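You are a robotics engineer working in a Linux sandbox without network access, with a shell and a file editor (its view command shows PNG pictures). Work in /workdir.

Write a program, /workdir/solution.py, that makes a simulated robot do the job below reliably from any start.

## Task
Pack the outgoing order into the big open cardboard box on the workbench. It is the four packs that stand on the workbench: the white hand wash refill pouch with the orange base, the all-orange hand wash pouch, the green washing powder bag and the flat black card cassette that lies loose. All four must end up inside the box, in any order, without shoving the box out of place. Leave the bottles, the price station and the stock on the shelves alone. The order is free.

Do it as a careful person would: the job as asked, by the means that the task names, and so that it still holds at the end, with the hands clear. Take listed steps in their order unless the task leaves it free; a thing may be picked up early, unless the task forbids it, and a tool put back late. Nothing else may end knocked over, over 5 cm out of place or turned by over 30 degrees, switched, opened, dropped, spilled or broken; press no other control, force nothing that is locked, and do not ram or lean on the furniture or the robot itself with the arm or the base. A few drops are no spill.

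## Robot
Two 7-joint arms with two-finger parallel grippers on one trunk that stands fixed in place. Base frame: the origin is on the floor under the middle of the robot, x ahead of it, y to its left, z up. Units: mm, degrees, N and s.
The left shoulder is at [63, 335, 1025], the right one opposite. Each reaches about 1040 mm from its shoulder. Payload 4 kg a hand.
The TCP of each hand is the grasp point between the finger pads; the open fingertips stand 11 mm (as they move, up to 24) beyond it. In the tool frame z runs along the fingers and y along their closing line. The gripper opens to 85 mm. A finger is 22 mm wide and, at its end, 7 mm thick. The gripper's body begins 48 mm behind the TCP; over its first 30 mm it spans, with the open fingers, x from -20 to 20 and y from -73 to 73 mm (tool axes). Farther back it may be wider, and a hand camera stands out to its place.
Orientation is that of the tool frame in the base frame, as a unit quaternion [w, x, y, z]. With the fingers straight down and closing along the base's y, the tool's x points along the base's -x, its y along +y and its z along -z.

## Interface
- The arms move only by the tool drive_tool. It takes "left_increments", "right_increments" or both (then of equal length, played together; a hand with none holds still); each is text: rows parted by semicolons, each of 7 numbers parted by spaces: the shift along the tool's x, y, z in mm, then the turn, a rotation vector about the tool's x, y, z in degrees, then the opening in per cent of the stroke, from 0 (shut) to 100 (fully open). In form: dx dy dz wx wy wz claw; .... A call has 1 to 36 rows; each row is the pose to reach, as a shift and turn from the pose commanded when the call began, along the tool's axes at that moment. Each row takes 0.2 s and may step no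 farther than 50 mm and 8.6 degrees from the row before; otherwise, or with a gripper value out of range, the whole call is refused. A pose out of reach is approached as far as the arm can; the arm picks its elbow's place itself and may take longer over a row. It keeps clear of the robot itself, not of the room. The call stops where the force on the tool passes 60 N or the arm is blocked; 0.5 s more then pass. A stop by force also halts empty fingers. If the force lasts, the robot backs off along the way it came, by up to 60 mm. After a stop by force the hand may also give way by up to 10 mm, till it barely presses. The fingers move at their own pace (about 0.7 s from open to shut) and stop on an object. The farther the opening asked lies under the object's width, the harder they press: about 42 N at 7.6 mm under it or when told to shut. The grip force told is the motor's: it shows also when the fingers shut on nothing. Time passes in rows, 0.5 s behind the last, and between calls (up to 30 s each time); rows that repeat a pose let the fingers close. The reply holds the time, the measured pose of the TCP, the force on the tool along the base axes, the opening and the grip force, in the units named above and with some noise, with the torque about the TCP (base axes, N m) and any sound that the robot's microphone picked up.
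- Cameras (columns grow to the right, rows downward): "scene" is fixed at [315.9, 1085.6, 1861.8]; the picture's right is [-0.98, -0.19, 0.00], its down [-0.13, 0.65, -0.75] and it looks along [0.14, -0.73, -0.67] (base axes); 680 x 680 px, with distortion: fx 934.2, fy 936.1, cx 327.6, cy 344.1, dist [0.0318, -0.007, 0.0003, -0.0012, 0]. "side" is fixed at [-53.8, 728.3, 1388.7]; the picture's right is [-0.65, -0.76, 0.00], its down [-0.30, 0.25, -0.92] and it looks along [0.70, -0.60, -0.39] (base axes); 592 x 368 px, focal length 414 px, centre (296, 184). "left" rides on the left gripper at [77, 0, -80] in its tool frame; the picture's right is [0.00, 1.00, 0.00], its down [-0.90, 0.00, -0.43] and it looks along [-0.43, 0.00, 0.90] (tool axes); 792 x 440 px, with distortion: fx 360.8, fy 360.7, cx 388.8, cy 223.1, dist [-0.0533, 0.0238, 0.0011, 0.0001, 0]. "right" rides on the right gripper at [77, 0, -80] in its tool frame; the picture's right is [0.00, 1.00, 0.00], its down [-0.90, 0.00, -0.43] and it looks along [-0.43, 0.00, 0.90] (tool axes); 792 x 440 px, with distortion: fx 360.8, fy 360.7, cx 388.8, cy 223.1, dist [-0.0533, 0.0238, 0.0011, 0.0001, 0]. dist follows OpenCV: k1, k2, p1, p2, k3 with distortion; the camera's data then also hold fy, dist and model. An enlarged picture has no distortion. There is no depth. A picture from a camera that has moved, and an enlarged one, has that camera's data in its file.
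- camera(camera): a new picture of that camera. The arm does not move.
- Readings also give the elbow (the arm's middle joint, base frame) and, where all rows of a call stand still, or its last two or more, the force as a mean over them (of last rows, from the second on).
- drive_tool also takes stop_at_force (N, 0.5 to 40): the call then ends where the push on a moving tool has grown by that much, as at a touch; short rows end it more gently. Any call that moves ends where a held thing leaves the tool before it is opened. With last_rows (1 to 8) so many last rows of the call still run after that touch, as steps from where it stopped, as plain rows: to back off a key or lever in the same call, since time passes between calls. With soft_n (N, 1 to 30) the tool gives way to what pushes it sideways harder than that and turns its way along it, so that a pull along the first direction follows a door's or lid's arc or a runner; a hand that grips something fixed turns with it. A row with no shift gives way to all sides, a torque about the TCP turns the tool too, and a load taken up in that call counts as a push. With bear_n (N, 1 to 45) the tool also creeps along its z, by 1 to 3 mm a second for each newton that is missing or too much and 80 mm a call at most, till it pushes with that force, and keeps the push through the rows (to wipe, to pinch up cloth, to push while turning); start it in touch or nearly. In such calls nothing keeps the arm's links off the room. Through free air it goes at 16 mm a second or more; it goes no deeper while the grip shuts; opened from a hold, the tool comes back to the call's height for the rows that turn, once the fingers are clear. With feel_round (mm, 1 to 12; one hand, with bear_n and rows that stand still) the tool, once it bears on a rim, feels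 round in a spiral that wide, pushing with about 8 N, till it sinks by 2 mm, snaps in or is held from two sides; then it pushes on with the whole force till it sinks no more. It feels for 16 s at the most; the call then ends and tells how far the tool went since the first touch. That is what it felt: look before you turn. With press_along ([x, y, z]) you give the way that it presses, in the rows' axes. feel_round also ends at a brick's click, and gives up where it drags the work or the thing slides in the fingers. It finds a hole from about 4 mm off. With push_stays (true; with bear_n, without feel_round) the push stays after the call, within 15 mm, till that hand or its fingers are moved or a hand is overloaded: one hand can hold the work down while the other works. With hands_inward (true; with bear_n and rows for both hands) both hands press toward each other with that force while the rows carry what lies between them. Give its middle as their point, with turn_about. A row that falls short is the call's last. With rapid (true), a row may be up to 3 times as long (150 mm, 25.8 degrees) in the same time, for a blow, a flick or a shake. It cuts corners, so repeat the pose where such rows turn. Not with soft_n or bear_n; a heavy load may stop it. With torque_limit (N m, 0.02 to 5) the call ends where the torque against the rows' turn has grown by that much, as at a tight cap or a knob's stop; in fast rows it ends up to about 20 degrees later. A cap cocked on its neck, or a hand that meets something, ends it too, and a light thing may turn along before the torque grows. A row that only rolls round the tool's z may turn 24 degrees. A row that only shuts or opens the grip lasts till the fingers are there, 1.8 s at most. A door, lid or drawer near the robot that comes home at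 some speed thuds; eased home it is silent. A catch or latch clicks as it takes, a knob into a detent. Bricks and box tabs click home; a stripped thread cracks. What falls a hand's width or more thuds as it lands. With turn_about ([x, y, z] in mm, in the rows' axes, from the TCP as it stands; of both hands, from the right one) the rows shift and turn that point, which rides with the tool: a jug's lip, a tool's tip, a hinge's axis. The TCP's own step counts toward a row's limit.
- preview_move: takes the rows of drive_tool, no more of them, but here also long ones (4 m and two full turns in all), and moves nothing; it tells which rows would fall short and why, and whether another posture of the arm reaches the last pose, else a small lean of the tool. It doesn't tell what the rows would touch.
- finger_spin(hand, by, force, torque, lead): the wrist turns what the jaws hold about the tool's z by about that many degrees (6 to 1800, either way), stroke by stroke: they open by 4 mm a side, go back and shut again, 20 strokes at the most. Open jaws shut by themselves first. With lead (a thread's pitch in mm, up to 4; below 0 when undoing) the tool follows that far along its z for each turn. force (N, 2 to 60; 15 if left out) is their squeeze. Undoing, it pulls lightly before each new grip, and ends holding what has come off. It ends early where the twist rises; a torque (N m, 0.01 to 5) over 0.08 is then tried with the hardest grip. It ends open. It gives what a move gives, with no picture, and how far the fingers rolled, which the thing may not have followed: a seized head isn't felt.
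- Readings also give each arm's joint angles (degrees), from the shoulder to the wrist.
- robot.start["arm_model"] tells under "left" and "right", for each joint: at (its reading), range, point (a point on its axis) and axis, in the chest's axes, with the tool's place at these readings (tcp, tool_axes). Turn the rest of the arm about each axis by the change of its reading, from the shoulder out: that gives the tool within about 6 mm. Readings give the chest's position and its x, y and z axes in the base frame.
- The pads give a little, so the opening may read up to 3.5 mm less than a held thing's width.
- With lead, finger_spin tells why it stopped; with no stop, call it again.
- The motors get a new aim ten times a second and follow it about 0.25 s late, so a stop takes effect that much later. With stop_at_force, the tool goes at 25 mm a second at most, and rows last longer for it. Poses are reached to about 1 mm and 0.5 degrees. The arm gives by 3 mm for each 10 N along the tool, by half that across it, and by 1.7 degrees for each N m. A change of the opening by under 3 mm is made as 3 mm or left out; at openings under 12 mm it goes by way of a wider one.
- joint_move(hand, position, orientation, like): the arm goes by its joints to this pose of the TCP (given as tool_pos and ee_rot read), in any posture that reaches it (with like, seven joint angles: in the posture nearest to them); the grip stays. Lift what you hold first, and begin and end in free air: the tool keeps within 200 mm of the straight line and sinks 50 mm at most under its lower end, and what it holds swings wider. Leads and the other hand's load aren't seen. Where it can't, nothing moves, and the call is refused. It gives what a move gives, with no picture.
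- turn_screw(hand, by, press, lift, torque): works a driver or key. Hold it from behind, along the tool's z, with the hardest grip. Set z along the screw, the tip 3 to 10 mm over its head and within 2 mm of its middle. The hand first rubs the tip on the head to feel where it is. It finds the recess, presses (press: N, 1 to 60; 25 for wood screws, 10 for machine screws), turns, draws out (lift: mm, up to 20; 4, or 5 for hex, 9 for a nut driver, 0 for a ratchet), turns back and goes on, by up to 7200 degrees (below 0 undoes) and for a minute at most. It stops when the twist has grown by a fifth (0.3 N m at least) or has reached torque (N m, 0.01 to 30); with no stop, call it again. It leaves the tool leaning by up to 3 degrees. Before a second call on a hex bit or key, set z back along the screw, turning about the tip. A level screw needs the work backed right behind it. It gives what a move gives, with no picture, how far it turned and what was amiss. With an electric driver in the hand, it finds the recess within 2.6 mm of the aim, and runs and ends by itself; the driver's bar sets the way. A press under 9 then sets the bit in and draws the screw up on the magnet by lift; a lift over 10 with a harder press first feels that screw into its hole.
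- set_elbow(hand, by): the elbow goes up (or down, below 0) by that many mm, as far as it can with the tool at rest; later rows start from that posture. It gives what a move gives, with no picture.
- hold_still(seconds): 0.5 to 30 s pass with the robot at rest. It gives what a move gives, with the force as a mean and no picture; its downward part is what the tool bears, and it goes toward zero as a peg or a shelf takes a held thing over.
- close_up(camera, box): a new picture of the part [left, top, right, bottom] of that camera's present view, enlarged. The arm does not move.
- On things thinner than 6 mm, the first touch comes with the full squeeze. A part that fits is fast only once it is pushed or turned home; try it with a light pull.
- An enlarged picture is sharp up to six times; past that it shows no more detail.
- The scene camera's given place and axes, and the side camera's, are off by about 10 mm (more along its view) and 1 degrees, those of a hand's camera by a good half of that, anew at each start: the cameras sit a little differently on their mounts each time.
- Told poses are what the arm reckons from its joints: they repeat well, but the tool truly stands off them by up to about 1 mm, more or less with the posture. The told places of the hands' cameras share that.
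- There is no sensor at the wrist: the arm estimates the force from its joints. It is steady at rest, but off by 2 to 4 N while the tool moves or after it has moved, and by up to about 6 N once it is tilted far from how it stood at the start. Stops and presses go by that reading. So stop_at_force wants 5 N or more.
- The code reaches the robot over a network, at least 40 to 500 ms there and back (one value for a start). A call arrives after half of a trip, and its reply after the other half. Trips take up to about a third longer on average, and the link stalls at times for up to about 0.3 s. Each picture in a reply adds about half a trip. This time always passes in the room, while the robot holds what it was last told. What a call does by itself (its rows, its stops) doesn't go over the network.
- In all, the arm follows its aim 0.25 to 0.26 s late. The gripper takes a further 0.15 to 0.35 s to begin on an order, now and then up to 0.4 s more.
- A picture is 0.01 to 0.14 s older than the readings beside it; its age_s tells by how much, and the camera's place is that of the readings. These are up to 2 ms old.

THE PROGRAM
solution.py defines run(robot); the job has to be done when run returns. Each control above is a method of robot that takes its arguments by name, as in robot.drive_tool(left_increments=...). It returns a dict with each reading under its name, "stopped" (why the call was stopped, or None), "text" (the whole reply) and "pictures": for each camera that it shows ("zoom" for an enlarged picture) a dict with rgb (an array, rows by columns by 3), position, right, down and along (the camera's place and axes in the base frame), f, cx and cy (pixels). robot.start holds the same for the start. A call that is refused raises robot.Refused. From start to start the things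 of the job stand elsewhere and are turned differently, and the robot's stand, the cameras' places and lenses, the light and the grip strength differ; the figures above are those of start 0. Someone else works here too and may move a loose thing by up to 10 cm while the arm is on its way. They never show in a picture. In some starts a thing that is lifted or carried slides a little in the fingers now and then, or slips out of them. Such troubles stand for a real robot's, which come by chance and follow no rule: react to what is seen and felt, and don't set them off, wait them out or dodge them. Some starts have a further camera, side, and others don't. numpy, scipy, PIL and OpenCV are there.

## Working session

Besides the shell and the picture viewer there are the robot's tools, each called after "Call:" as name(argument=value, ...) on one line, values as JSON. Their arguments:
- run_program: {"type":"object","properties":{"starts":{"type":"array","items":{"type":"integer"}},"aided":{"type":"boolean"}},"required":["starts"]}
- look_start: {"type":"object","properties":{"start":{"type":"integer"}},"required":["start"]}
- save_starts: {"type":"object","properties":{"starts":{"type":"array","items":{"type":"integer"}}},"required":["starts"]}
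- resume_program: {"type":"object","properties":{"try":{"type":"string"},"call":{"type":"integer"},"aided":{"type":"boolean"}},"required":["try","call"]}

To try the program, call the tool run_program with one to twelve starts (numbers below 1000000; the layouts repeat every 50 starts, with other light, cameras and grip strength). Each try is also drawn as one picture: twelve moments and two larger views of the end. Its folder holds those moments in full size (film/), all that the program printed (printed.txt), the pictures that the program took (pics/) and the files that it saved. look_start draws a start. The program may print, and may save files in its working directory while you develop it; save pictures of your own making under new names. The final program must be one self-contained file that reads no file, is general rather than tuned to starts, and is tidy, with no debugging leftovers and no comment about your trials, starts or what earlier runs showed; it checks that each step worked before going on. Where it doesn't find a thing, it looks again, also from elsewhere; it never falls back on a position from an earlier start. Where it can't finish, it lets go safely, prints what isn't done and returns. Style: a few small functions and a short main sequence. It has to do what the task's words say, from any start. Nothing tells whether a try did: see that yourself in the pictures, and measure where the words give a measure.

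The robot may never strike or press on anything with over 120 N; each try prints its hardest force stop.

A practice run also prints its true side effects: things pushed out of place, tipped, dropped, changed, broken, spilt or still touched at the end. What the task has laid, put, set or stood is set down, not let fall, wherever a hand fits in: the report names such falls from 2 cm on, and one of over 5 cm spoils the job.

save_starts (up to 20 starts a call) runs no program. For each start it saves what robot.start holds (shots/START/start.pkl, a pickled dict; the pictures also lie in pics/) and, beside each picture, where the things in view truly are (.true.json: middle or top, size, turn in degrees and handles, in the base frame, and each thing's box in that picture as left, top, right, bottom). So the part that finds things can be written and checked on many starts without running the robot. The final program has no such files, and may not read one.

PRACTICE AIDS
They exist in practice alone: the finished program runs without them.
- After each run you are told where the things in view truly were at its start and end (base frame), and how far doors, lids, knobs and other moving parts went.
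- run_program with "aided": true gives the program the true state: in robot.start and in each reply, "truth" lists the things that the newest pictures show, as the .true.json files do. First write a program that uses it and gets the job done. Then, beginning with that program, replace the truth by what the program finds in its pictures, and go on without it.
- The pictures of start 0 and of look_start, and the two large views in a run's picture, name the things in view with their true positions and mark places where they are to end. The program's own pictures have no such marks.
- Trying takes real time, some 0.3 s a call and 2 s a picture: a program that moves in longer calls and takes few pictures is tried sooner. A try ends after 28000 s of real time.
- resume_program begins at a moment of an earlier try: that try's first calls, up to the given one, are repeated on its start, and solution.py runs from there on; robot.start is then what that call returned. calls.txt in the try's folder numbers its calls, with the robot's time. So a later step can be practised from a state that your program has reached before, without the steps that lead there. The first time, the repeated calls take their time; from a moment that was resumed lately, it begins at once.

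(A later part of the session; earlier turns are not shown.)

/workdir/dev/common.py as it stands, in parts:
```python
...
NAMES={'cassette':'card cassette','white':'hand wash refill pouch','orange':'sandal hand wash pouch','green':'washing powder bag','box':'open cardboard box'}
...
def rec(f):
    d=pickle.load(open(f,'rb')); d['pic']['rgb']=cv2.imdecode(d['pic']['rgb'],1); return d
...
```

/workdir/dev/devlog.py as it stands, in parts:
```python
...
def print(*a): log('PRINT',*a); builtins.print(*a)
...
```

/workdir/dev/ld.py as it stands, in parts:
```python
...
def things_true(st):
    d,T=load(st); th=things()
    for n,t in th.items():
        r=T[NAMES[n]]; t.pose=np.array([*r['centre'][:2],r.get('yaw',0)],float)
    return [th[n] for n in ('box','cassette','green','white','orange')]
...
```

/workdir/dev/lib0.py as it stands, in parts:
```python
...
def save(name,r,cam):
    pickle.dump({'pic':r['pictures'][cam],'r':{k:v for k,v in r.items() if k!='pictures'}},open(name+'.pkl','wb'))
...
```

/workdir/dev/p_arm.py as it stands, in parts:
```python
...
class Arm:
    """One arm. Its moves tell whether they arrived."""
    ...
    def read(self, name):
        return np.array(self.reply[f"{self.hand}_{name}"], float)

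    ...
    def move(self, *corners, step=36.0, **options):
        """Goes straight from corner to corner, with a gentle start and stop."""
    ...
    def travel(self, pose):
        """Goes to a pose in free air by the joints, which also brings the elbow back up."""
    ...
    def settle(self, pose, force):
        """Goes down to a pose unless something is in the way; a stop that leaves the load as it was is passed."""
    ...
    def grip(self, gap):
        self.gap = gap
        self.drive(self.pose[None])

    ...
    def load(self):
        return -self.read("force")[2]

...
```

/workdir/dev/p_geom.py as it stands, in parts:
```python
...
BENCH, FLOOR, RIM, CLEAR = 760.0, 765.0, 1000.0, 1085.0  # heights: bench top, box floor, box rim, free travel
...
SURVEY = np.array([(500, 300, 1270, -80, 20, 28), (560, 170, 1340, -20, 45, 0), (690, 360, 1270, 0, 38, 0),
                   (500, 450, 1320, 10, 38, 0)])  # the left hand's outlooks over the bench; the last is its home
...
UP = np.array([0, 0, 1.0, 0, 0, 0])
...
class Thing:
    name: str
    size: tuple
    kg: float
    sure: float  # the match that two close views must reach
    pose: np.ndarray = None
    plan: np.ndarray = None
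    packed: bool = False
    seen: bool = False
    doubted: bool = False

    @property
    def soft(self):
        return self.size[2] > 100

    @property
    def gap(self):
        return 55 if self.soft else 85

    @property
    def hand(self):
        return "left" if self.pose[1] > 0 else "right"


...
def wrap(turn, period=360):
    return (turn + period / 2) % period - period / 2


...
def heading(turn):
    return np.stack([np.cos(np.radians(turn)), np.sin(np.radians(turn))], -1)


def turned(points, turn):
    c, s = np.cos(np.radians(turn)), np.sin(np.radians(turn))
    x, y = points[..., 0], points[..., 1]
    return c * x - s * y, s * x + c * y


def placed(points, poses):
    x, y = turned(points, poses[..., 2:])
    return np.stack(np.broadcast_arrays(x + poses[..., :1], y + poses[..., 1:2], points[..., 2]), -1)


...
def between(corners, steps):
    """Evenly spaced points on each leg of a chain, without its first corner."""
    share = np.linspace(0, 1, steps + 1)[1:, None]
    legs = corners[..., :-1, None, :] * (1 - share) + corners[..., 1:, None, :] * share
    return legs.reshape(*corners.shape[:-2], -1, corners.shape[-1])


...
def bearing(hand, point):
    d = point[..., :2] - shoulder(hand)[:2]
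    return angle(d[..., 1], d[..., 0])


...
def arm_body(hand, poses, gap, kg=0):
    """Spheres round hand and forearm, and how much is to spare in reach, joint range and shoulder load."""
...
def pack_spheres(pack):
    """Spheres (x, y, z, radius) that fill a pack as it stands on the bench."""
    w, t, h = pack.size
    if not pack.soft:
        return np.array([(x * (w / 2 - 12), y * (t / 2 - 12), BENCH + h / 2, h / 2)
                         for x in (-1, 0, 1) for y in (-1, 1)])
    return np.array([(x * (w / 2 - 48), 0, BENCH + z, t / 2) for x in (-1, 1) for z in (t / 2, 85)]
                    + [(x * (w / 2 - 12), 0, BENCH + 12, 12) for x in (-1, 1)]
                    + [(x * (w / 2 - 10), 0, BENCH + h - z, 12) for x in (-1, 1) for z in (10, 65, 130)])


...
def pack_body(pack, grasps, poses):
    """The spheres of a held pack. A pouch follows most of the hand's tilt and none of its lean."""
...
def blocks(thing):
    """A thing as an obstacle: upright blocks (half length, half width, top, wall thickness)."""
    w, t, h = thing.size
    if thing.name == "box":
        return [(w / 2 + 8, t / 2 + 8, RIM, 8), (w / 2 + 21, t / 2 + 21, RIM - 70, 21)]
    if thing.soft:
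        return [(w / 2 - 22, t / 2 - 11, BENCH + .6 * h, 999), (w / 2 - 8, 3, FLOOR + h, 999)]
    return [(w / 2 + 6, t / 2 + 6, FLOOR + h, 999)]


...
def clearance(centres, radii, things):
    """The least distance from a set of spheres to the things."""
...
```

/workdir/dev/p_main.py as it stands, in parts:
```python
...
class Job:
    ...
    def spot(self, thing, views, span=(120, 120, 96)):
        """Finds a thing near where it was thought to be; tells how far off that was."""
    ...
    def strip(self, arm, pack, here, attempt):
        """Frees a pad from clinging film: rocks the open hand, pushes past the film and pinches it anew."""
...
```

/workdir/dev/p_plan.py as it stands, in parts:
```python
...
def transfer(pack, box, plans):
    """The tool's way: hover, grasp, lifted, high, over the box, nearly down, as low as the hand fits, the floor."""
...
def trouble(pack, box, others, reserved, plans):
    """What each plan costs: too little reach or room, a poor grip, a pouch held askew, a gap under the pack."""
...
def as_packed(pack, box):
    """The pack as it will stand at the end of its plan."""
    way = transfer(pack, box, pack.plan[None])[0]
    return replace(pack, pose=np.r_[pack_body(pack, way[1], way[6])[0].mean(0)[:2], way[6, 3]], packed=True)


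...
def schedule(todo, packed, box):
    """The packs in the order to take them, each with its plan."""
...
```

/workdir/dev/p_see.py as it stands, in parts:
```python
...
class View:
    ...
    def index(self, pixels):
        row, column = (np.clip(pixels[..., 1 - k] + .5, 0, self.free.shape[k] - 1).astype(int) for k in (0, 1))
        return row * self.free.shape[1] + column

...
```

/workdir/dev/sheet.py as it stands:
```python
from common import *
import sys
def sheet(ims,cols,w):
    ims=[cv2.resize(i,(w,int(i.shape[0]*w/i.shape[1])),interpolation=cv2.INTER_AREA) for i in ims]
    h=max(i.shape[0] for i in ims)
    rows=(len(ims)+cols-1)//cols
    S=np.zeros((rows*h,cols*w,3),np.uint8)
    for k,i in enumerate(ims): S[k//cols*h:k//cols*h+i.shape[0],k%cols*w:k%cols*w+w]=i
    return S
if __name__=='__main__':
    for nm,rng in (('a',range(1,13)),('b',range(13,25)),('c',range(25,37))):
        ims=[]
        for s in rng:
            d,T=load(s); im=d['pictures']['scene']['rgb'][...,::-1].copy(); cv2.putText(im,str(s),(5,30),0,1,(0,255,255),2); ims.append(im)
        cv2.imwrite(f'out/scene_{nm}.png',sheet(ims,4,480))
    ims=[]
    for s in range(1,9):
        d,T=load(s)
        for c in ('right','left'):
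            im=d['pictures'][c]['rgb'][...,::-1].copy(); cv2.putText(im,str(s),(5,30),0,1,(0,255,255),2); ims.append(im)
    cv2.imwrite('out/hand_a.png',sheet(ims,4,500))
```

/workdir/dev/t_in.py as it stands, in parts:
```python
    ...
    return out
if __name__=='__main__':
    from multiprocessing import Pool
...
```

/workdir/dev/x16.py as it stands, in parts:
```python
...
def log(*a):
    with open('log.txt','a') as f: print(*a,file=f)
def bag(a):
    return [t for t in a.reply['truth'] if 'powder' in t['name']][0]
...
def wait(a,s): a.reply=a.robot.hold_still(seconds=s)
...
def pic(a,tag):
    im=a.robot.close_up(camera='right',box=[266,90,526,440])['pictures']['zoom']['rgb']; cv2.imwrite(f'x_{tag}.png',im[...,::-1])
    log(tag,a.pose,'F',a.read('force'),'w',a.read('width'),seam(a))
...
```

View /workdir/dev/out/m.png

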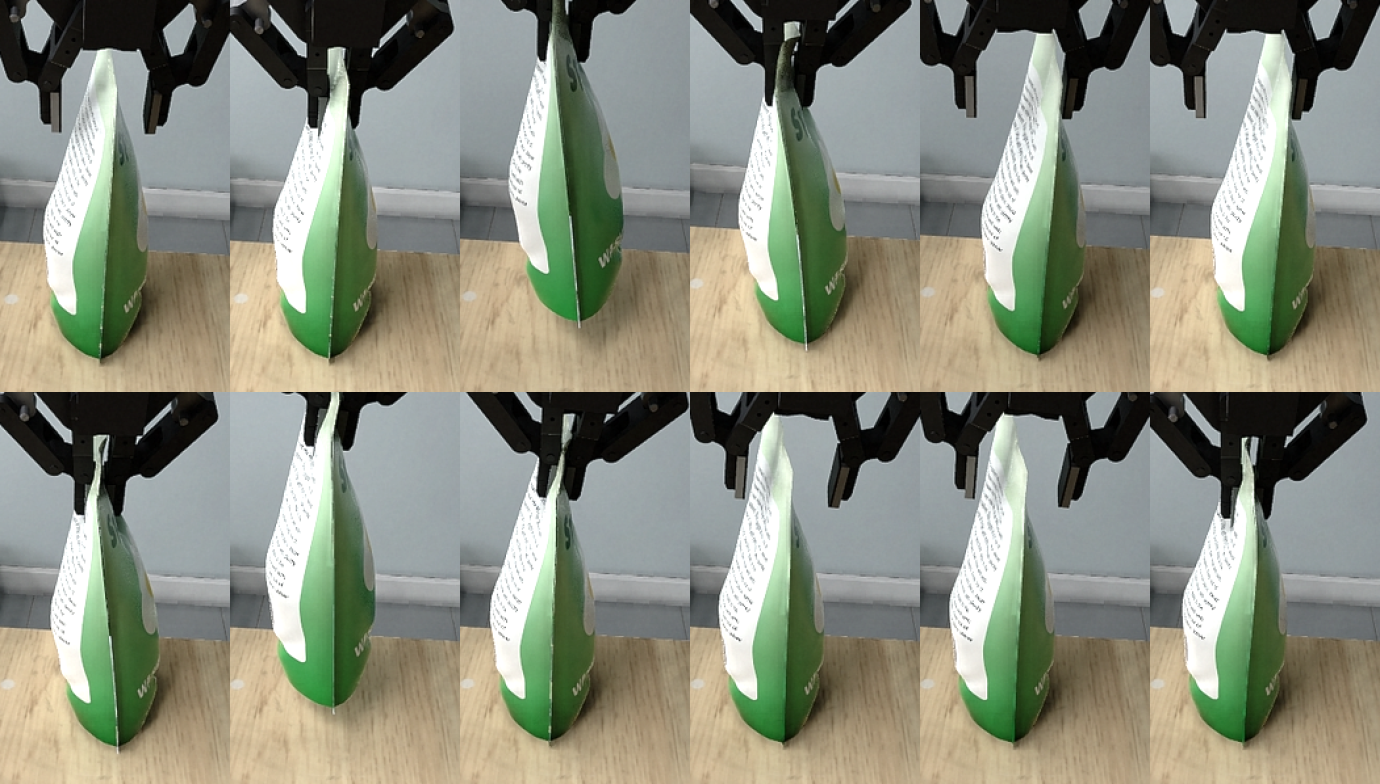

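```bash
cd /workdir/dev; cat > x17.py <<'E'

np.set_printoptions(precision=1, suppress=True, linewidth=200)
def show(a,tag):
    t=[t for t in a.reply.get('truth') or [] if 'powder' in t['name']]; x=''
    if t:
        p=a.pose; c=np.array([np.r_[turned(np.array(k[:2])-p[:2],-p[3]),k[2]] for k in t[0]['corners']]); top=c[c[:,2]>930]
        x=f"v{top[:,1].round().astype(int).tolist()} cz{t[0]['centre'][2]:.0f}"
    return f"{tag}:F{a.load():.0f} {x}"
def run(robot):
    a=Arm(robot,'left'); robot.camera(camera='left'); a.reply=robot.hold_still(seconds=.5); o=[show(a,'0')]; here=a.pose
    for g in OPEN:
        if g<0: a.move(a.pose+g*UP,step=6)
        else: a.grip(g)
        o.append(show(a,f'g{g}'))
    for h in range(15,90,15):
        a.move(here+h*UP,step=8); a.reply=robot.hold_still(seconds=.6); o.append(show(a,f'u{h}'))
    print(' | '.join(o))
E
cat > px.sh <<'E'
cd /workdir/dev; (cat p_geom.py p_see.py p_plan.py p_arm.py $1; echo "$2") > ../solution.py
E
sh px.sh x17.py "OPEN=[55,26]"; grep -n . ../runs/070_start42/calls.txt | sed -n '50,75p' | cut -d: -f2 | tr '\n' ';'
```

```text
50 138.2 s camera;51 144.4 s joint_move;52 153.0 s drive_tool;53 153.1 s camera;54 157.9 s drive_tool;55 160.2 s drive_tool;56 163.6 s drive_tool;57 169.6 s drive_tool;58 173.0 s drive_tool;59 175.9 s drive_tool;60 178.0 s drive_tool;61 179.4 s drive_tool;62 180.6 s hold_still;63 182.2 s drive_tool;64 183.5 s hold_still;65 184.9 s drive_tool;66 186.2 s hold_still;67 187.6 s drive_tool;68 188.9 s hold_still;69 190.3 s drive_tool;70 191.6 s hold_still;71 193.9 s drive_tool;72 194.8 s drive_tool;73 196.2 s drive_tool;74 198.3 s joint_move;75 198.4 s camera;
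```

Call:
resume_program(try="086_start300", call=125, aided=true)

```text
start 300: the program ran to its end; ended at 380 s after 14 calls; force stops 0; side effects: powder was dropped, not set down; washing powder bag was let fall 5 cm into its place; picture: runs/094_start300/film.png
truly, at the start (base frame, mm): card cassette middle [554.0, 319.0, 775.0], turned -165.0 degrees; open cardboard box middle [716.0, 21.0, 880.0], turned 78.0 degrees; sandal hand wash pouch middle [514.0, -435.0, 872.0], turned -136.0 degrees; washing powder bag middle [611.0, 484.0, 870.0], turned 58.0 degrees; hand wash refill pouch middle [768.0, -329.0, 872.0], turned -101.0 degrees
truly, at the end (base frame, mm): card cassette middle [777.0, 99.0, 781.0], turned -167.0 degrees; open cardboard box middle [716.0, 21.0, 880.0], turned 78.0 degrees; sandal hand wash pouch middle [639.0, -27.0, 878.0]; washing powder bag middle [755.0, 103.0, 829.0]; hand wash refill pouch middle [728.0, -63.0, 877.0]
0:F2 v[6, 9] cz877 | g55:F1 v[8, -7] cz875 | g26:F1 v[25, 4] cz876 | u15:F2 v[40, -3] cz877 | u30:F-0 v[48, -6] cz877 | u45:F3 v[49, -7] cz877 | u60:F2 v[] cz828 | u75:F1 v[] cz829
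```

Call:
resume_program(try="083_start47", call=153, aided=true)

```text
start 47: the program ran to its end; ended at 414 s after 14 calls; force stops 0; side effects: none; picture: runs/095_start47/film.png
truly, at the start (base frame, mm): card cassette middle [393.0, 435.0, 775.0], turned -72.0 degrees; open cardboard box middle [638.0, 58.0, 880.0], turned -33.0 degrees; sandal hand wash pouch middle [421.0, -508.0, 872.0], turned 0.0 degrees; washing powder bag middle [707.0, 429.0, 870.0], turned -141.0 degrees; hand wash refill pouch middle [475.0, -329.0, 872.0], turned -51.0 degrees
truly, at the end (base frame, mm): card cassette middle [722.0, 47.0, 781.0], turned 158.0 degrees; open cardboard box middle [638.0, 58.0, 880.0], turned -33.0 degrees; sandal hand wash pouch middle [514.0, 95.0, 878.0]; washing powder bag middle [602.0, 115.0, 858.0]; hand wash refill pouch middle [592.0, 4.0, 877.0]; bottle cap middle [920.0, 370.0, 942.0], turned -110.0 degrees; disinfectant bottle middle [920.0, 370.0, 853.0], turned -110.0 degrees; bottle cap middle [909.0, 486.0, 970.0], turned -80.0 degrees
0:F2 v[-8, -15] cz876 | g55:F-1 v[15, 25, 20, 10] cz875 | g26:F-3 v[3, -9] cz874 | u15:F1 v[0, -8] cz875 | u30:F-1 v[10, -6] cz876 | u45:F-1 v[-11, -23] cz877 | u60:F-0 v[-68] cz858 | u75:F-1 v[-67] cz858
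```

```bash
cd /workdir/dev; sh px.sh x17.py "OPEN=[-14,55]"; sed -i 's/        else: a.grip(g)/        else: a.grip(g)/' x17.py; sed -i 's/def run(robot):\n//' x17.py; python - <<'E'
s=open('/workdir/dev/x17.py').read()
s=s.replace("a=Arm(robot,'left');","a=Arm(robot,'left'); a.gap=0;")
open('/workdir/dev/x17.py','w').write(s)
E
sh px.sh x17.py "OPEN=[-14,55]"
```

```text
(no output)
```

Call:
resume_program(try="086_start300", call=125, aided=true)

```text
start 300: the program ran to its end; ended at 382 s after 14 calls; force stops 0; side effects: washing powder bag was let fall 4 cm into its place; picture: runs/096_start300/film.png
truly, at the start (base frame, mm): card cassette middle [554.0, 319.0, 775.0], turned -165.0 degrees; open cardboard box middle [716.0, 21.0, 880.0], turned 78.0 degrees; sandal hand wash pouch middle [514.0, -435.0, 872.0], turned -136.0 degrees; washing powder bag middle [611.0, 484.0, 870.0], turned 58.0 degrees; hand wash refill pouch middle [768.0, -329.0, 872.0], turned -101.0 degrees
truly, at the end (base frame, mm): card cassette middle [778.0, 99.0, 781.0], turned -166.0 degrees; open cardboard box middle [716.0, 21.0, 880.0], turned 78.0 degrees; sandal hand wash pouch middle [639.0, -27.0, 878.0]; washing powder bag middle [755.0, 96.0, 828.0]; hand wash refill pouch middle [728.0, -63.0, 877.0]
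0:F2 v[6, 9] cz877 | g-14:F-8 v[4, 8] cz873 | g55:F-1 v[37, 21] cz874 | u15:F2 v[46, 12] cz875 | u30:F8 v[46, 7] cz878 | u45:F0 v[] cz828 | u60:F-0 v[] cz828 | u75:F0 v[] cz828
```

Call:
resume_program(try="083_start47", call=153, aided=true)

```text
start 47: the program ran to its end; ended at 416 s after 14 calls; force stops 0; side effects: none; picture: runs/097_start47/film.png
truly, at the start (base frame, mm): card cassette middle [393.0, 435.0, 775.0], turned -72.0 degrees; open cardboard box middle [638.0, 58.0, 880.0], turned -33.0 degrees; sandal hand wash pouch middle [421.0, -508.0, 872.0], turned 0.0 degrees; washing powder bag middle [707.0, 429.0, 870.0], turned -141.0 degrees; hand wash refill pouch middle [475.0, -329.0, 872.0], turned -51.0 degrees
truly, at the end (base frame, mm): card cassette middle [722.0, 47.0, 781.0], turned 159.0 degrees; open cardboard box middle [638.0, 58.0, 880.0], turned -33.0 degrees; sandal hand wash pouch middle [514.0, 95.0, 878.0]; washing powder bag middle [601.0, 124.0, 859.0]; hand wash refill pouch middle [592.0, 4.0, 877.0]; bottle cap middle [920.0, 370.0, 942.0], turned -110.0 degrees; disinfectant bottle middle [920.0, 370.0, 853.0], turned -110.0 degrees; bottle cap middle [909.0, 486.0, 970.0], turned -80.0 degrees
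0:F2 v[-8, -15] cz876 | g-14:F-9 v[-9, -18] cz872 | g55:F1 v[18, 7] cz875 | u15:F-1 v[20, 5] cz875 | u30:F-1 v[-11, -35] cz875 | u45:F1 v[-27, -46] cz876 | u60:F-2 v[-48] cz859 | u75:F-1 v[-47] cz859
```

Call:
resume_program(try="070_start42", call=59, aided=true)

```text
start 42: the program ran to its end; ended at 196 s after 14 calls; force stops 0; side effects: powder was dropped, not set down; washing powder bag was let fall 7 cm into its place; picture: runs/098_start42/film.png
truly, at the start (base frame, mm): card cassette middle [715.0, 586.0, 775.0], turned -10.0 degrees; open cardboard box middle [673.0, 139.0, 880.0], turned 15.0 degrees; sandal hand wash pouch middle [488.0, -315.0, 872.0], turned -30.0 degrees; washing powder bag middle [813.0, 443.0, 870.0], turned -84.0 degrees; hand wash refill pouch middle [687.0, -225.0, 872.0], turned -82.0 degrees
truly, at the end (base frame, mm): card cassette middle [742.0, 194.0, 781.0], turned 25.0 degrees; open cardboard box middle [671.0, 137.0, 880.0], turned 16.0 degrees; sandal hand wash pouch middle [488.0, -315.0, 872.0], turned -30.0 degrees; washing powder bag middle [570.0, 75.0, 803.0]; hand wash refill pouch middle [687.0, -225.0, 872.0], turned -82.0 degrees; left workbench drawer middle [632.0, 325.0, 638.0], slid to 0.0 (shut 0.0, open 475.0)
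truly, parts that move: price station power key slides from 0 (shut) to 2 (open) mm: -0 at the start, -0 to -0 on the way, -0 at the end; price station lid turns from 0 (shut) to 92 (open) degrees: -0 at the start, -0 to -0 on the way, -0 at the end; left workbench drawer slides from 0 (shut) to 475 (open) mm: 0 at the start, 0 to 0 on the way, 0 at the end; middle workbench drawer slides from 0 (shut) to 475 (open) mm: 0 at the start, 0 to 0 on the way, 0 at the end
0:F2 v[-17, -27] cz878 | g-14:F-8 v[-16, -25] cz873 | g55:F-2 v[-39, -27] cz875 | u15:F1 v[-45, -28] cz877 | u30:F-1 v[-58, -25] cz876 | u45:F-2 v[-63, -20] cz876 | u60:F-2 v[] cz803 | u75:F-1 v[] cz803
```

```bash
cd /workdir/dev; python - <<'E'
s=open('/workdir/dev/x17.py').read()
s=s.replace("here=a.pose\n","here=a.pose\n    a.move(a.pose+45*UP,step=20); p=a.pose+SHIFT; a.move(p,step=20); o.append(show(a,'hang')); a.settle(p-70*UP,7.9); o.append(show(a,'set')); here=a.pose\n")
open('/workdir/dev/x18.py','w').write(s)
E
sh px.sh x18.py "OPEN=[55]; SHIFT=np.array([30,-30,0,0,0,0])"
```

```text
(no output)
```

Call:
resume_program(try="086_start300", call=125, aided=true)

```text
start 300: the program ran to its end; ended at 389 s after 17 calls; force stops 0; side effects: powder is still touched; picture: runs/099_start300/film.png
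truly, at the start (base frame, mm): card cassette middle [554.0, 319.0, 775.0], turned -165.0 degrees; open cardboard box middle [716.0, 21.0, 880.0], turned 78.0 degrees; sandal hand wash pouch middle [514.0, -435.0, 872.0], turned -136.0 degrees; washing powder bag middle [611.0, 484.0, 870.0], turned 58.0 degrees; hand wash refill pouch middle [768.0, -329.0, 872.0], turned -101.0 degrees
truly, at the end (base frame, mm): card cassette middle [776.0, 100.0, 781.0], turned -167.0 degrees; open cardboard box middle [716.0, 21.0, 880.0], turned 78.0 degrees; sandal hand wash pouch middle [639.0, -27.0, 878.0]; washing powder bag middle [651.0, 126.0, 875.0]; hand wash refill pouch middle [728.0, -63.0, 877.0]; bottle cap middle [1020.0, 370.0, 942.0], turned -110.0 degrees
0:F2 v[6, 9] cz877 | hang:F10 v[8, 13, 5] cz916 | set:F2 v[8] cz877 | g55:F0 v[-16, -16, -20] cz875 | u15:F1 v[-20, -19, -23] cz875 | u30:F1 v[-23, -23, -28, -26] cz875 | u45:F1 v[-24, -26, -28] cz875 | u60:F1 v[-25, -26, -30, -29] cz875 | u75:F2 v[-26, -27, -30, -30] cz875
```

Call:
resume_program(try="083_start47", call=153, aided=true)

```text
start 47: the program ran to its end; ended at 422 s after 17 calls; force stops 0; side effects: none; picture: runs/100_start47/film.png
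truly, at the start (base frame, mm): card cassette middle [393.0, 435.0, 775.0], turned -72.0 degrees; open cardboard box middle [638.0, 58.0, 880.0], turned -33.0 degrees; sandal hand wash pouch middle [421.0, -508.0, 872.0], turned 0.0 degrees; washing powder bag middle [707.0, 429.0, 870.0], turned -141.0 degrees; hand wash refill pouch middle [475.0, -329.0, 872.0], turned -51.0 degrees
truly, at the end (base frame, mm): card cassette middle [727.0, 42.0, 781.0], turned 158.0 degrees; open cardboard box middle [638.0, 58.0, 880.0], turned -33.0 degrees; sandal hand wash pouch middle [514.0, 95.0, 878.0]; washing powder bag middle [654.0, 166.0, 875.0]; hand wash refill pouch middle [592.0, 4.0, 877.0]; bottle cap middle [920.0, 370.0, 942.0], turned -110.0 degrees; disinfectant bottle middle [920.0, 370.0, 853.0], turned -110.0 degrees
0:F2 v[-8, -15] cz876 | hang:F8 v[-5, -7, -10] cz913 | set:F-0 v[9, 3] cz886 | g55:F-2 v[46, 43] cz880 | u15:F-2 v[50, 47] cz880 | u30:F-1 v[56, 53] cz880 | u45:F-1 v[49, 110] cz875 | u60:F-1 v[47, 110] cz875 | u75:F-0 v[48, 109] cz875
```

Call:
resume_program(try="070_start42", call=59, aided=true)

```text
start 42: the program ran to its end; ended at 200 s after 16 calls; force stops 0; side effects: none; picture: runs/101_start42/film.png
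truly, at the start (base frame, mm): card cassette middle [715.0, 586.0, 775.0], turned -10.0 degrees; open cardboard box middle [673.0, 139.0, 880.0], turned 15.0 degrees; sandal hand wash pouch middle [488.0, -315.0, 872.0], turned -30.0 degrees; washing powder bag middle [813.0, 443.0, 870.0], turned -84.0 degrees; hand wash refill pouch middle [687.0, -225.0, 872.0], turned -82.0 degrees
truly, at the end (base frame, mm): card cassette middle [744.0, 196.0, 781.0], turned 25.0 degrees; open cardboard box middle [673.0, 139.0, 880.0], turned 15.0 degrees; sandal hand wash pouch middle [488.0, -315.0, 872.0], turned -30.0 degrees; washing powder bag middle [611.0, 187.0, 875.0]; hand wash refill pouch middle [687.0, -225.0, 872.0], turned -82.0 degrees; left workbench drawer middle [632.0, 325.0, 638.0], slid to 0.0 (shut 0.0, open 475.0); middle workbench drawer middle [632.0, -80.0, 638.0], slid to 0.0 (shut 0.0, open 475.0)
truly, parts that move: left workbench drawer slides from 0 (shut) to 475 (open) mm: 0 at the start, 0 to 0 on the way, 0 at the end; middle workbench drawer slides from 0 (shut) to 475 (open) mm: 0 at the start, 0 to 0 on the way, 0 at the end
0:F2 v[-17, -27] cz878 | hang:F9 v[-16, -27] cz914 | set:F2 v[-15, -28] cz878 | g55:F-2 v[18, -4] cz875 | u15:F-2 v[20, -2] cz874 | u30:F-0 v[27, 4] cz875 | u45:F-0 v[20, 30, 7] cz875 | u60:F-0 v[26, 44, 40, 19] cz875 | u75:F0 v[26, 43, 40, 19] cz875
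```

```bash
cd /workdir/dev; python - <<'E'
s=open('x16.py').read()
s=s[:s.index('def run')]+'''def run(robot):
    a=Arm(robot,'left'); b=Arm(robot,'right')
    a.travel(SURVEY[-1]); robot.camera(camera='left'); wait(a,.5); t=bag(a); c=np.array(t['centre']); out=bearing('left',c)
    home=np.r_[c[:2],936,out+wrap(t['yaw']-out,180),18,0]; V=np.r_[heading(home[3]+90),0,0,0,0]
    b.travel(np.array([c[0]-25,c[1]-290,960,87,88,0.]))
    a.travel(home+150*UP); a.gap=85; a.move(home,step=10); pic(a,'00'); n=0
    for k in range(2):
        for d in (20,-20,35,-35):
            a.move(home+V*(d+np.sign(d)*34),step=8); wait(a,.5); n+=1; pic(a,f'{n:02d}a'); a.move(home,step=8); wait(a,1.5); pic(a,f'{n:02d}b')
        if k==0:
            a.grip(0); a.move(a.pose+120*UP,step=28); wait(a,8); a.move(home+45*UP,step=20); a.settle(home-25*UP,7.9); a.grip(85); a.move(home,step=8); pic(a,'04c')
'''
open('x19.py','w').write(s)
E
sh px.sh x19.py ""
```

```text
(no output)
```

Call:
run_program(starts=[5], aided=true)

```text
start 5: the program ran to its end; ended at 115 s after 63 calls; force stops 0; side effects: powder is still touched; picture: runs/102_start5/film.png
truly, at the start (base frame, mm): card cassette middle [446.0, 403.0, 775.0], turned 53.0 degrees; open cardboard box middle [810.0, 41.0, 880.0], turned 145.0 degrees; sandal hand wash pouch middle [481.0, -309.0, 872.0], turned 143.0 degrees; washing powder bag middle [620.0, 498.0, 870.0], turned 95.0 degrees; hand wash refill pouch middle [751.0, -395.0, 872.0], turned 75.0 degrees
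truly, at the end (base frame, mm): card cassette middle [446.0, 403.0, 775.0], turned 53.0 degrees; open cardboard box middle [830.0, 24.0, 880.0], turned 146.0 degrees; sandal hand wash pouch middle [481.0, -309.0, 872.0], turned 143.0 degrees; washing powder bag middle [636.0, 493.0, 869.0]; hand wash refill pouch middle [751.0, -395.0, 872.0], turned 75.0 degrees; bottle cap middle [909.0, 486.0, 970.0], turned -80.0 degrees; toilet cleaner bottle middle [910.0, 480.0, 861.0], turned -80.0 degrees; bottle cap middle [920.0, 370.0, 942.0], turned -110.0 degrees; disinfectant bottle middle [920.0, 370.0, 853.0], turned -110.0 degrees
```

```bash
cd /workdir/dev; d=$(ls -d ../runs/1*_start5 | tail -1); cat $d/log.txt | sed -E 's/ +/ /g; s/\.( |\])/\1/g'; python - $d <<'E'
import cv2,numpy as np,glob,sys
from sheet import sheet
ims=[cv2.imread(t) for t in sorted(glob.glob(sys.argv[1]+'/x_*.png'))]
h,w=ims[0].shape[:2]
ims=[cv2.convertScaleAbs(i[:int(h*.68),int(w*.38):int(w*.62)],alpha=1.7) for i in ims]
cv2.imwrite('out/m.png',sheet(ims,9,170))
E
```

```text
00 [618.8 498.4 935.6 95 17.8 -0 ] F [-0.2 2.2 -0.9] w 85.2 [ 0.3 -3.2 869 ]
01a [566.7 493.3 936.5 95.1 18.1 0.3] F [2.1 1.4 0.6] w 85.2 [ 0.6 -18.4 869 ]
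01b [619.2 497.7 936.3 95 17.9 0 ] F [-0.4 4.1 -1.2] w 85.2 [ 0.6 -2.9 869 ]
02a [673.4 502.7 936 95 17.8 0.1] F [-0.1 2.4 -0.1] w 85.2 [ -0.1 18.5 868 ]
02b [621.1 498.3 936 95 17.9 0 ] F [ 1.6 0.7 -0.1] w 85.2 [ -0.4 -0.9 869 ]
03a [550.6 491.9 935.3 95.1 18.3 -0.3] F [ 2.1 2.5 -1.7] w 85.2 [ 0.5 -12 870 ]
03b [620.3 497.3 936 95.1 17.7 -0.1] F [ 1.4 2.7 -0.8] w 85.2 [ 0.4 1.8 869 ]
04a [688.2 504.2 936.6 95.1 17.9 0.5] F [0.5 3.2 1.8] w 85.2 [ 0.2 15.2 868 ]
04b [620.7 498 935 94.8 18.2 -0.1] F [1.2 1 0.2] w 85.2 [ -0.1 4.2 869 ]
04c [619.8 497.9 934.3 95.1 18.1 -0.2] F [ 1.4 1 -0.4] w 85.2 [ -5.8 -15.7 869 ]
05a [566.4 493.8 936.3 95.1 18.1 -0.2] F [ 1.3 3.1 -0.8] w 85.2 [ -5.1 -19.7 869 ]
05b [619.7 497.6 936.1 95.1 17.7 0.1] F [ 1.8 2.1 -1.6] w 85.2 [ -5.6 -16.4 869 ]
06a [673.9 503 935.9 94.7 18 -0.2] F [ 0.1 0.6 -1.6] w 85.2 [ -6.2 28 869 ]
06b [620.2 497.7 936.3 95.1 18.1 0 ] F [ 1 2.4 -2.1] w 85.2 [ -6 -14.3 869 ]
07a [551.1 491.7 936.4 95.1 17.9 0 ] F [ 1.4 2.4 -1.5] w 85.2 [ -2.5 -14.2 869 ]
07b [620.5 497.9 935.6 95.1 17.9 0 ] F [ 0.1 2.2 -0.6] w 85.2 [ -5.9 -17 869 ]
08a [688 503.4 935.7 94.8 18.1 0.2] F [-0.7 2.9 -1 ] w 85.2 [ -5.6 27.6 869 ]
08b [620.2 498.2 936.1 94.9 18.1 0 ] F [ 0.8 0 -2.1] w 85.2 [ -5.5 -9.4 869 ]
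```

View /workdir/dev/out/m.png

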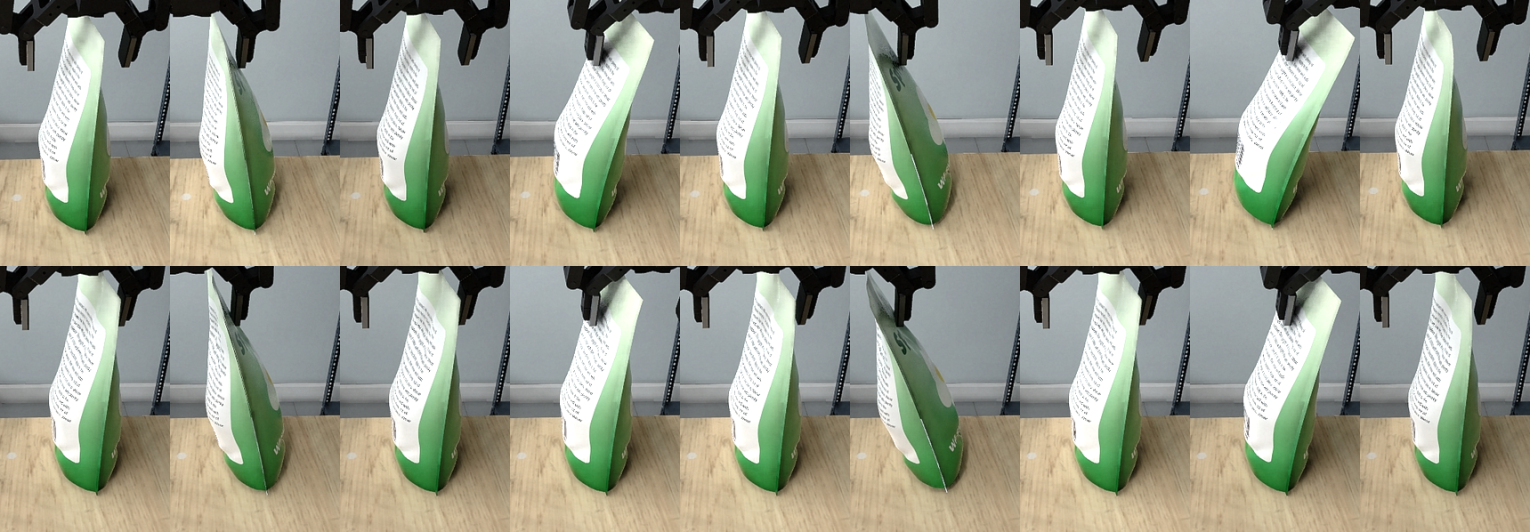

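```bash
cd /workdir/dev; cat > t_wall2.py <<'E'
import re,glob,sys
from ld import *
def nums(s): return np.array(re.findall(r'-?\d+\.?\d*|nan',s),float)
R=[]
for d in sorted(glob.glob('/workdir/runs/0[568]*')):
    try: L=open(d+'/log.txt').read().split('\n')
    except: continue
    cur=[]
    for l in L:
        s=l.strip()
        if s.startswith('WAY'): cur=[]
        elif s.startswith(('lower','let_go')):
            p=nums(re.search(r' [lr] (\[[^\]]*\])',l)[1]); m=re.search(r'uvz=(\[[^\]]*\]) box=(\[[^\]]*\])(\S+)',l)
            if m: cur.append((s.split()[0],p,nums(m[1]),np.r_[nums(m[2]),float(m[3])]))
        elif s.startswith('LET_GO green') and len(cur)>5:
            lo=[x for x in cur if x[0]=='lower'][-1]; lg=[x for x in cur if x[0]=='let_go']; p=lo[1]; b=lo[3]
            v=np.median([x[2][1] for x in lg[1:5]]); c=p[:2]+np.r_[turned(np.array([lo[2][0],0]),p[3])]
            t=np.radians(np.arange(0,360,10)); e=np.c_[72*np.cos(t),39*np.sin(t)]
            def gap(off):
                w=c+np.c_[turned(e+[0,off],p[3])]; uu,vv=turned(w-b[:2],-b[2]); return min(181-abs(uu).max(),135.5-abs(vv).max())
            last=[rec(f)['truth'].get(NAMES['green']) for f in sorted(glob.glob(d+'/v*_review.pkl'))[-1:]]
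            R.append((gap(v),gap(0),v,last[0]['centre'][2] if last and last[0] else np.nan,d.split('/')[-1]))
R.sort()
for r in R:
    if r[0]<22 or r[3]<870: print('gap %3.0f planned %3.0f v %3.0f endz %3.0f %s'%r)
print(len(R),np.percentile([r[1] for r in R],[0,10,25,50,75]).round(),np.percentile([abs(r[2]) for r in R],[50,75,90,95,100]).round())
E
python t_wall2.py
```

```text
gap  -5 planned  18 v  26 endz 859 083_start47
gap  -5 planned  -5 v  -2 endz 877 083_start188
gap  -2 planned  15 v  22 endz 875 061_start74
gap  -1 planned  -1 v   2 endz 875 067_start138
gap   2 planned  21 v -19 endz 865 068_start168
gap   2 planned  23 v  39 endz 875 069_start127
gap   4 planned  28 v  25 endz 875 085_start234
gap   4 planned  -0 v  -6 endz 875 085_start230
gap   5 planned  25 v  20 endz 875 051_start35
gap   7 planned   4 v   7 endz 875 057_start38
gap   7 planned  11 v   5 endz 830 069_start124
gap   7 planned  22 v  18 endz 875 067_start115
gap   8 planned  21 v -16 endz 875 069_start130
gap   8 planned  12 v   4 endz 875 057_start8
gap   9 planned  19 v  12 endz 875 051_start18
gap  10 planned  32 v  26 endz 833 062_start110
gap  12 planned  24 v  12 endz 875 061_start65
gap  12 planned  22 v  12 endz 875 052_start15
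gap  14 planned  18 v  -8 endz 875 061_start72
gap  14 planned  20 v   9 endz 875 067_start118
gap  14 planned  17 v   4 endz 875 083_start174
gap  15 planned  31 v  22 endz 875 066_start113
gap  15 planned  14 v  -4 endz 875 061_start88
gap  16 planned  25 v  10 endz 874 085_start231
gap  16 planned  24 v -11 endz 875 068_start122
gap  17 planned  23 v   8 endz 875 062_start104
gap  18 planned  27 v  11 endz 875 062_start105
gap  18 planned  15 v   4 endz 875 085_start222
gap  19 planned  35 v  18 endz 875 066_start111
gap  19 planned  22 v  16 endz 875 054_start31
gap  20 planned  25 v -10 endz 875 062_start103
gap  21 planned  21 v  -1 endz 875 069_start129
gap  21 planned  27 v  -8 endz 875 058_start30
gap  22 planned  21 v  -1 endz 875 083_start165
85 [-5. 16. 22. 29. 40.] [ 8. 12. 22. 26. 39.]
```

```bash
cd /workdir/dev; python - <<'E'
s=open('p_geom.py').read()
s=s.replace("""    sure: float  # the match that two close views must reach
""","""    sure: float  # the match that two close views must reach
    leeway: float = 0  # room kept on either side of its base, which hangs askew and tips if a wall crowds it
""")
s=s.replace("""    return np.array([(x * (w / 2 - 48), 0, BENCH + z, t / 2) for x in (-1, 1) for z in (t / 2, 85)]
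""","""    return np.array([(x * (w / 2 - 48), y * pack.leeway, BENCH + z, t / 2)
                     for x in (-1, 1) for y, z in ((-1, t / 2), (1, t / 2), (0, 85))]
""")
s=s.replace("""        return [(w / 2 - 22, t / 2 - 11, BENCH + .6 * h, 999), (w / 2 - 8, 3, FLOOR + h, 999)]""",
"""        return [(w / 2 - 22, t / 2 - 11 + thing.leeway * thing.packed, BENCH + .6 * h, 999),
                (w / 2 - 8, 3, FLOOR + h, 999)]""")
open('p_geom.py','w').write(s)
E
cat > t_lee.py <<'E'
import sys,time
from ld import *
def margins(p,box,others):
    way=transfer(p,box,p.plan[None]); things=[box,*others]
    poses=np.concatenate([way[:,:3],between(way[:,2:4],3),way[:,3:5].mean(1,keepdims=True),way[:,4:5],between(way[:,4:6],3),way[:,6:7]],1)
    c,r,sp=arm_body(p.hand,poses,p.gap,p.kg*(np.arange(12)>1)[:,None])
    q=replace(p,leeway=0); body,sz=pack_body(q,way[:,1:2],np.concatenate([poses[:,1:-1],way[:,7:]],1)); room=clearance(body,sz,things)
    return sp.min(),clearance(c,r,things).min(),room[0,6:].min(),abs(poses[...,4]-poses[:,:1,4]).max(),max(p.plan[11],0)
def lateral(spot,things):
    t=np.radians(np.arange(0,360,10)); e=np.c_[72*np.cos(t),39*np.sin(t),0*t+790]
    for off in range(0,100,2):
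        if min(clearance(placed(e+[0,s*off,0],spot.pose),0,things) for s in(1,-1))<0: break
    return off
def one(a):
    st,k=a; T=things_true(st); box=T[0]; T[2].leeway=k; t=time.process_time(); o=schedule(T[1:],[],box)
    sp=[replace(as_packed(p,box),leeway=0) for p in o]; c=max(trouble(p,box,sp[:k]+o[k+1:],[],p.plan[None])[0] for k,p in enumerate(o))
    g=[p.name for p in o].index('green'); M=np.array([margins(p,box,sp[:k]+o[k+1:]) for k,p in enumerate(o)])
    return st,k,c,time.process_time()-t,g,lateral(sp[g],[box]),lateral(sp[g],sp[:g]+sp[g+1:]),*M[:,:3].min(0),M[g,3],M[:,4].max()
if __name__=='__main__':
    from multiprocessing import Pool
    K=list(map(int,sys.argv[1].split(','))); L=list(map(int,sys.argv[2:])) or range(50)
    with Pool(2) as P: R=np.array(P.map(one,[(s,k) for s in L for k in K],1))
    np.save('out/lee_'+sys.argv[1],R)
E
cat > s_lee.py <<'E'
import sys,numpy as np
np.set_printoptions(precision=0,suppress=True,linewidth=200)
for f in sys.argv[1:]:
    R=np.load(f'out/lee_{f}.npy')
    for k in np.unique(R[:,1]):
        A=R[R[:,1]==k]; print('k',k,'last',(A[:,4]==3).mean(),'time',A[:,3].mean().round())
        for n,i in zip('cost wall packs spare hand putting swing drop'.split(),(2,5,6,7,8,9,10,11)): print('  ',n,np.percentile(A[:,i],[0,5,10,25,50,75,90,100]))
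        print('   low wall',A[A[:,5]<32][:,[0,5]].astype(int).tolist())
E
export OMP_NUM_THREADS=1; (python t_lee.py 0,18 > out/lee.txt 2>&1 &); sleep 575; cat out/lee.txt
```

```text
(no output)
```

```bash
cd /workdir/dev; while pgrep -f t_lee.py >/dev/null; do sleep 5; done; cat out/lee.txt; python s_lee.py 0,18
```

```text
k 0.0 last 0.96 time 12.0
   cost [ 1.  1.  1.  2.  3.  5.  8. 31.]
   wall [20. 22. 22. 24. 28. 54. 96. 98.]
   packs [ 0.  4.  4.  8. 12. 16. 20. 36.]
   spare [ 0.  0.  0.  3. 10. 13. 15. 17.]
   hand [-7.  8.  9. 10. 14. 18. 20. 24.]
   putting [-10.   7.  10.  10.  12.  14.  17.  19.]
   swing [ 2.  2.  2.  5.  7. 10. 13. 18.]
   drop [ 0.  0.  0.  0.  0. 18. 28. 40.]
   low wall [[3, 28], [5, 22], [8, 24], [10, 28], [11, 22], [12, 24], [14, 22], [15, 28], [16, 24], [20, 28], [22, 28], [23, 26], [25, 26], [26, 22], [27, 28], [31, 22], [32, 20], [33, 28], [34, 24], [37, 24], [41, 22], [42, 28], [43, 24], [44, 24], [46, 24], [48, 30], [49, 22]]
k 18.0 last 1.0 time 15.0
   cost [ 1.  2.  2.  2.  4.  6.  8. 31.]
   wall [28. 30. 32. 34. 38. 42. 63. 98.]
   packs [ 0. 18. 20. 22. 29. 34. 36. 48.]
   spare [-0.  0.  0.  2.  9. 14. 14. 16.]
   hand [-10.   8.   8.   9.  14.  17.  19.  24.]
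   putting [-10.   5.   8.  10.  12.  14.  15.  19.]
   swing [ 2.  2.  5.  6.  9. 12. 14. 15.]
   drop [ 0.  0.  0.  0.  0. 16. 28. 35.]
   low wall [[10, 30], [15, 30], [21, 30], [24, 28], [33, 30]]
```

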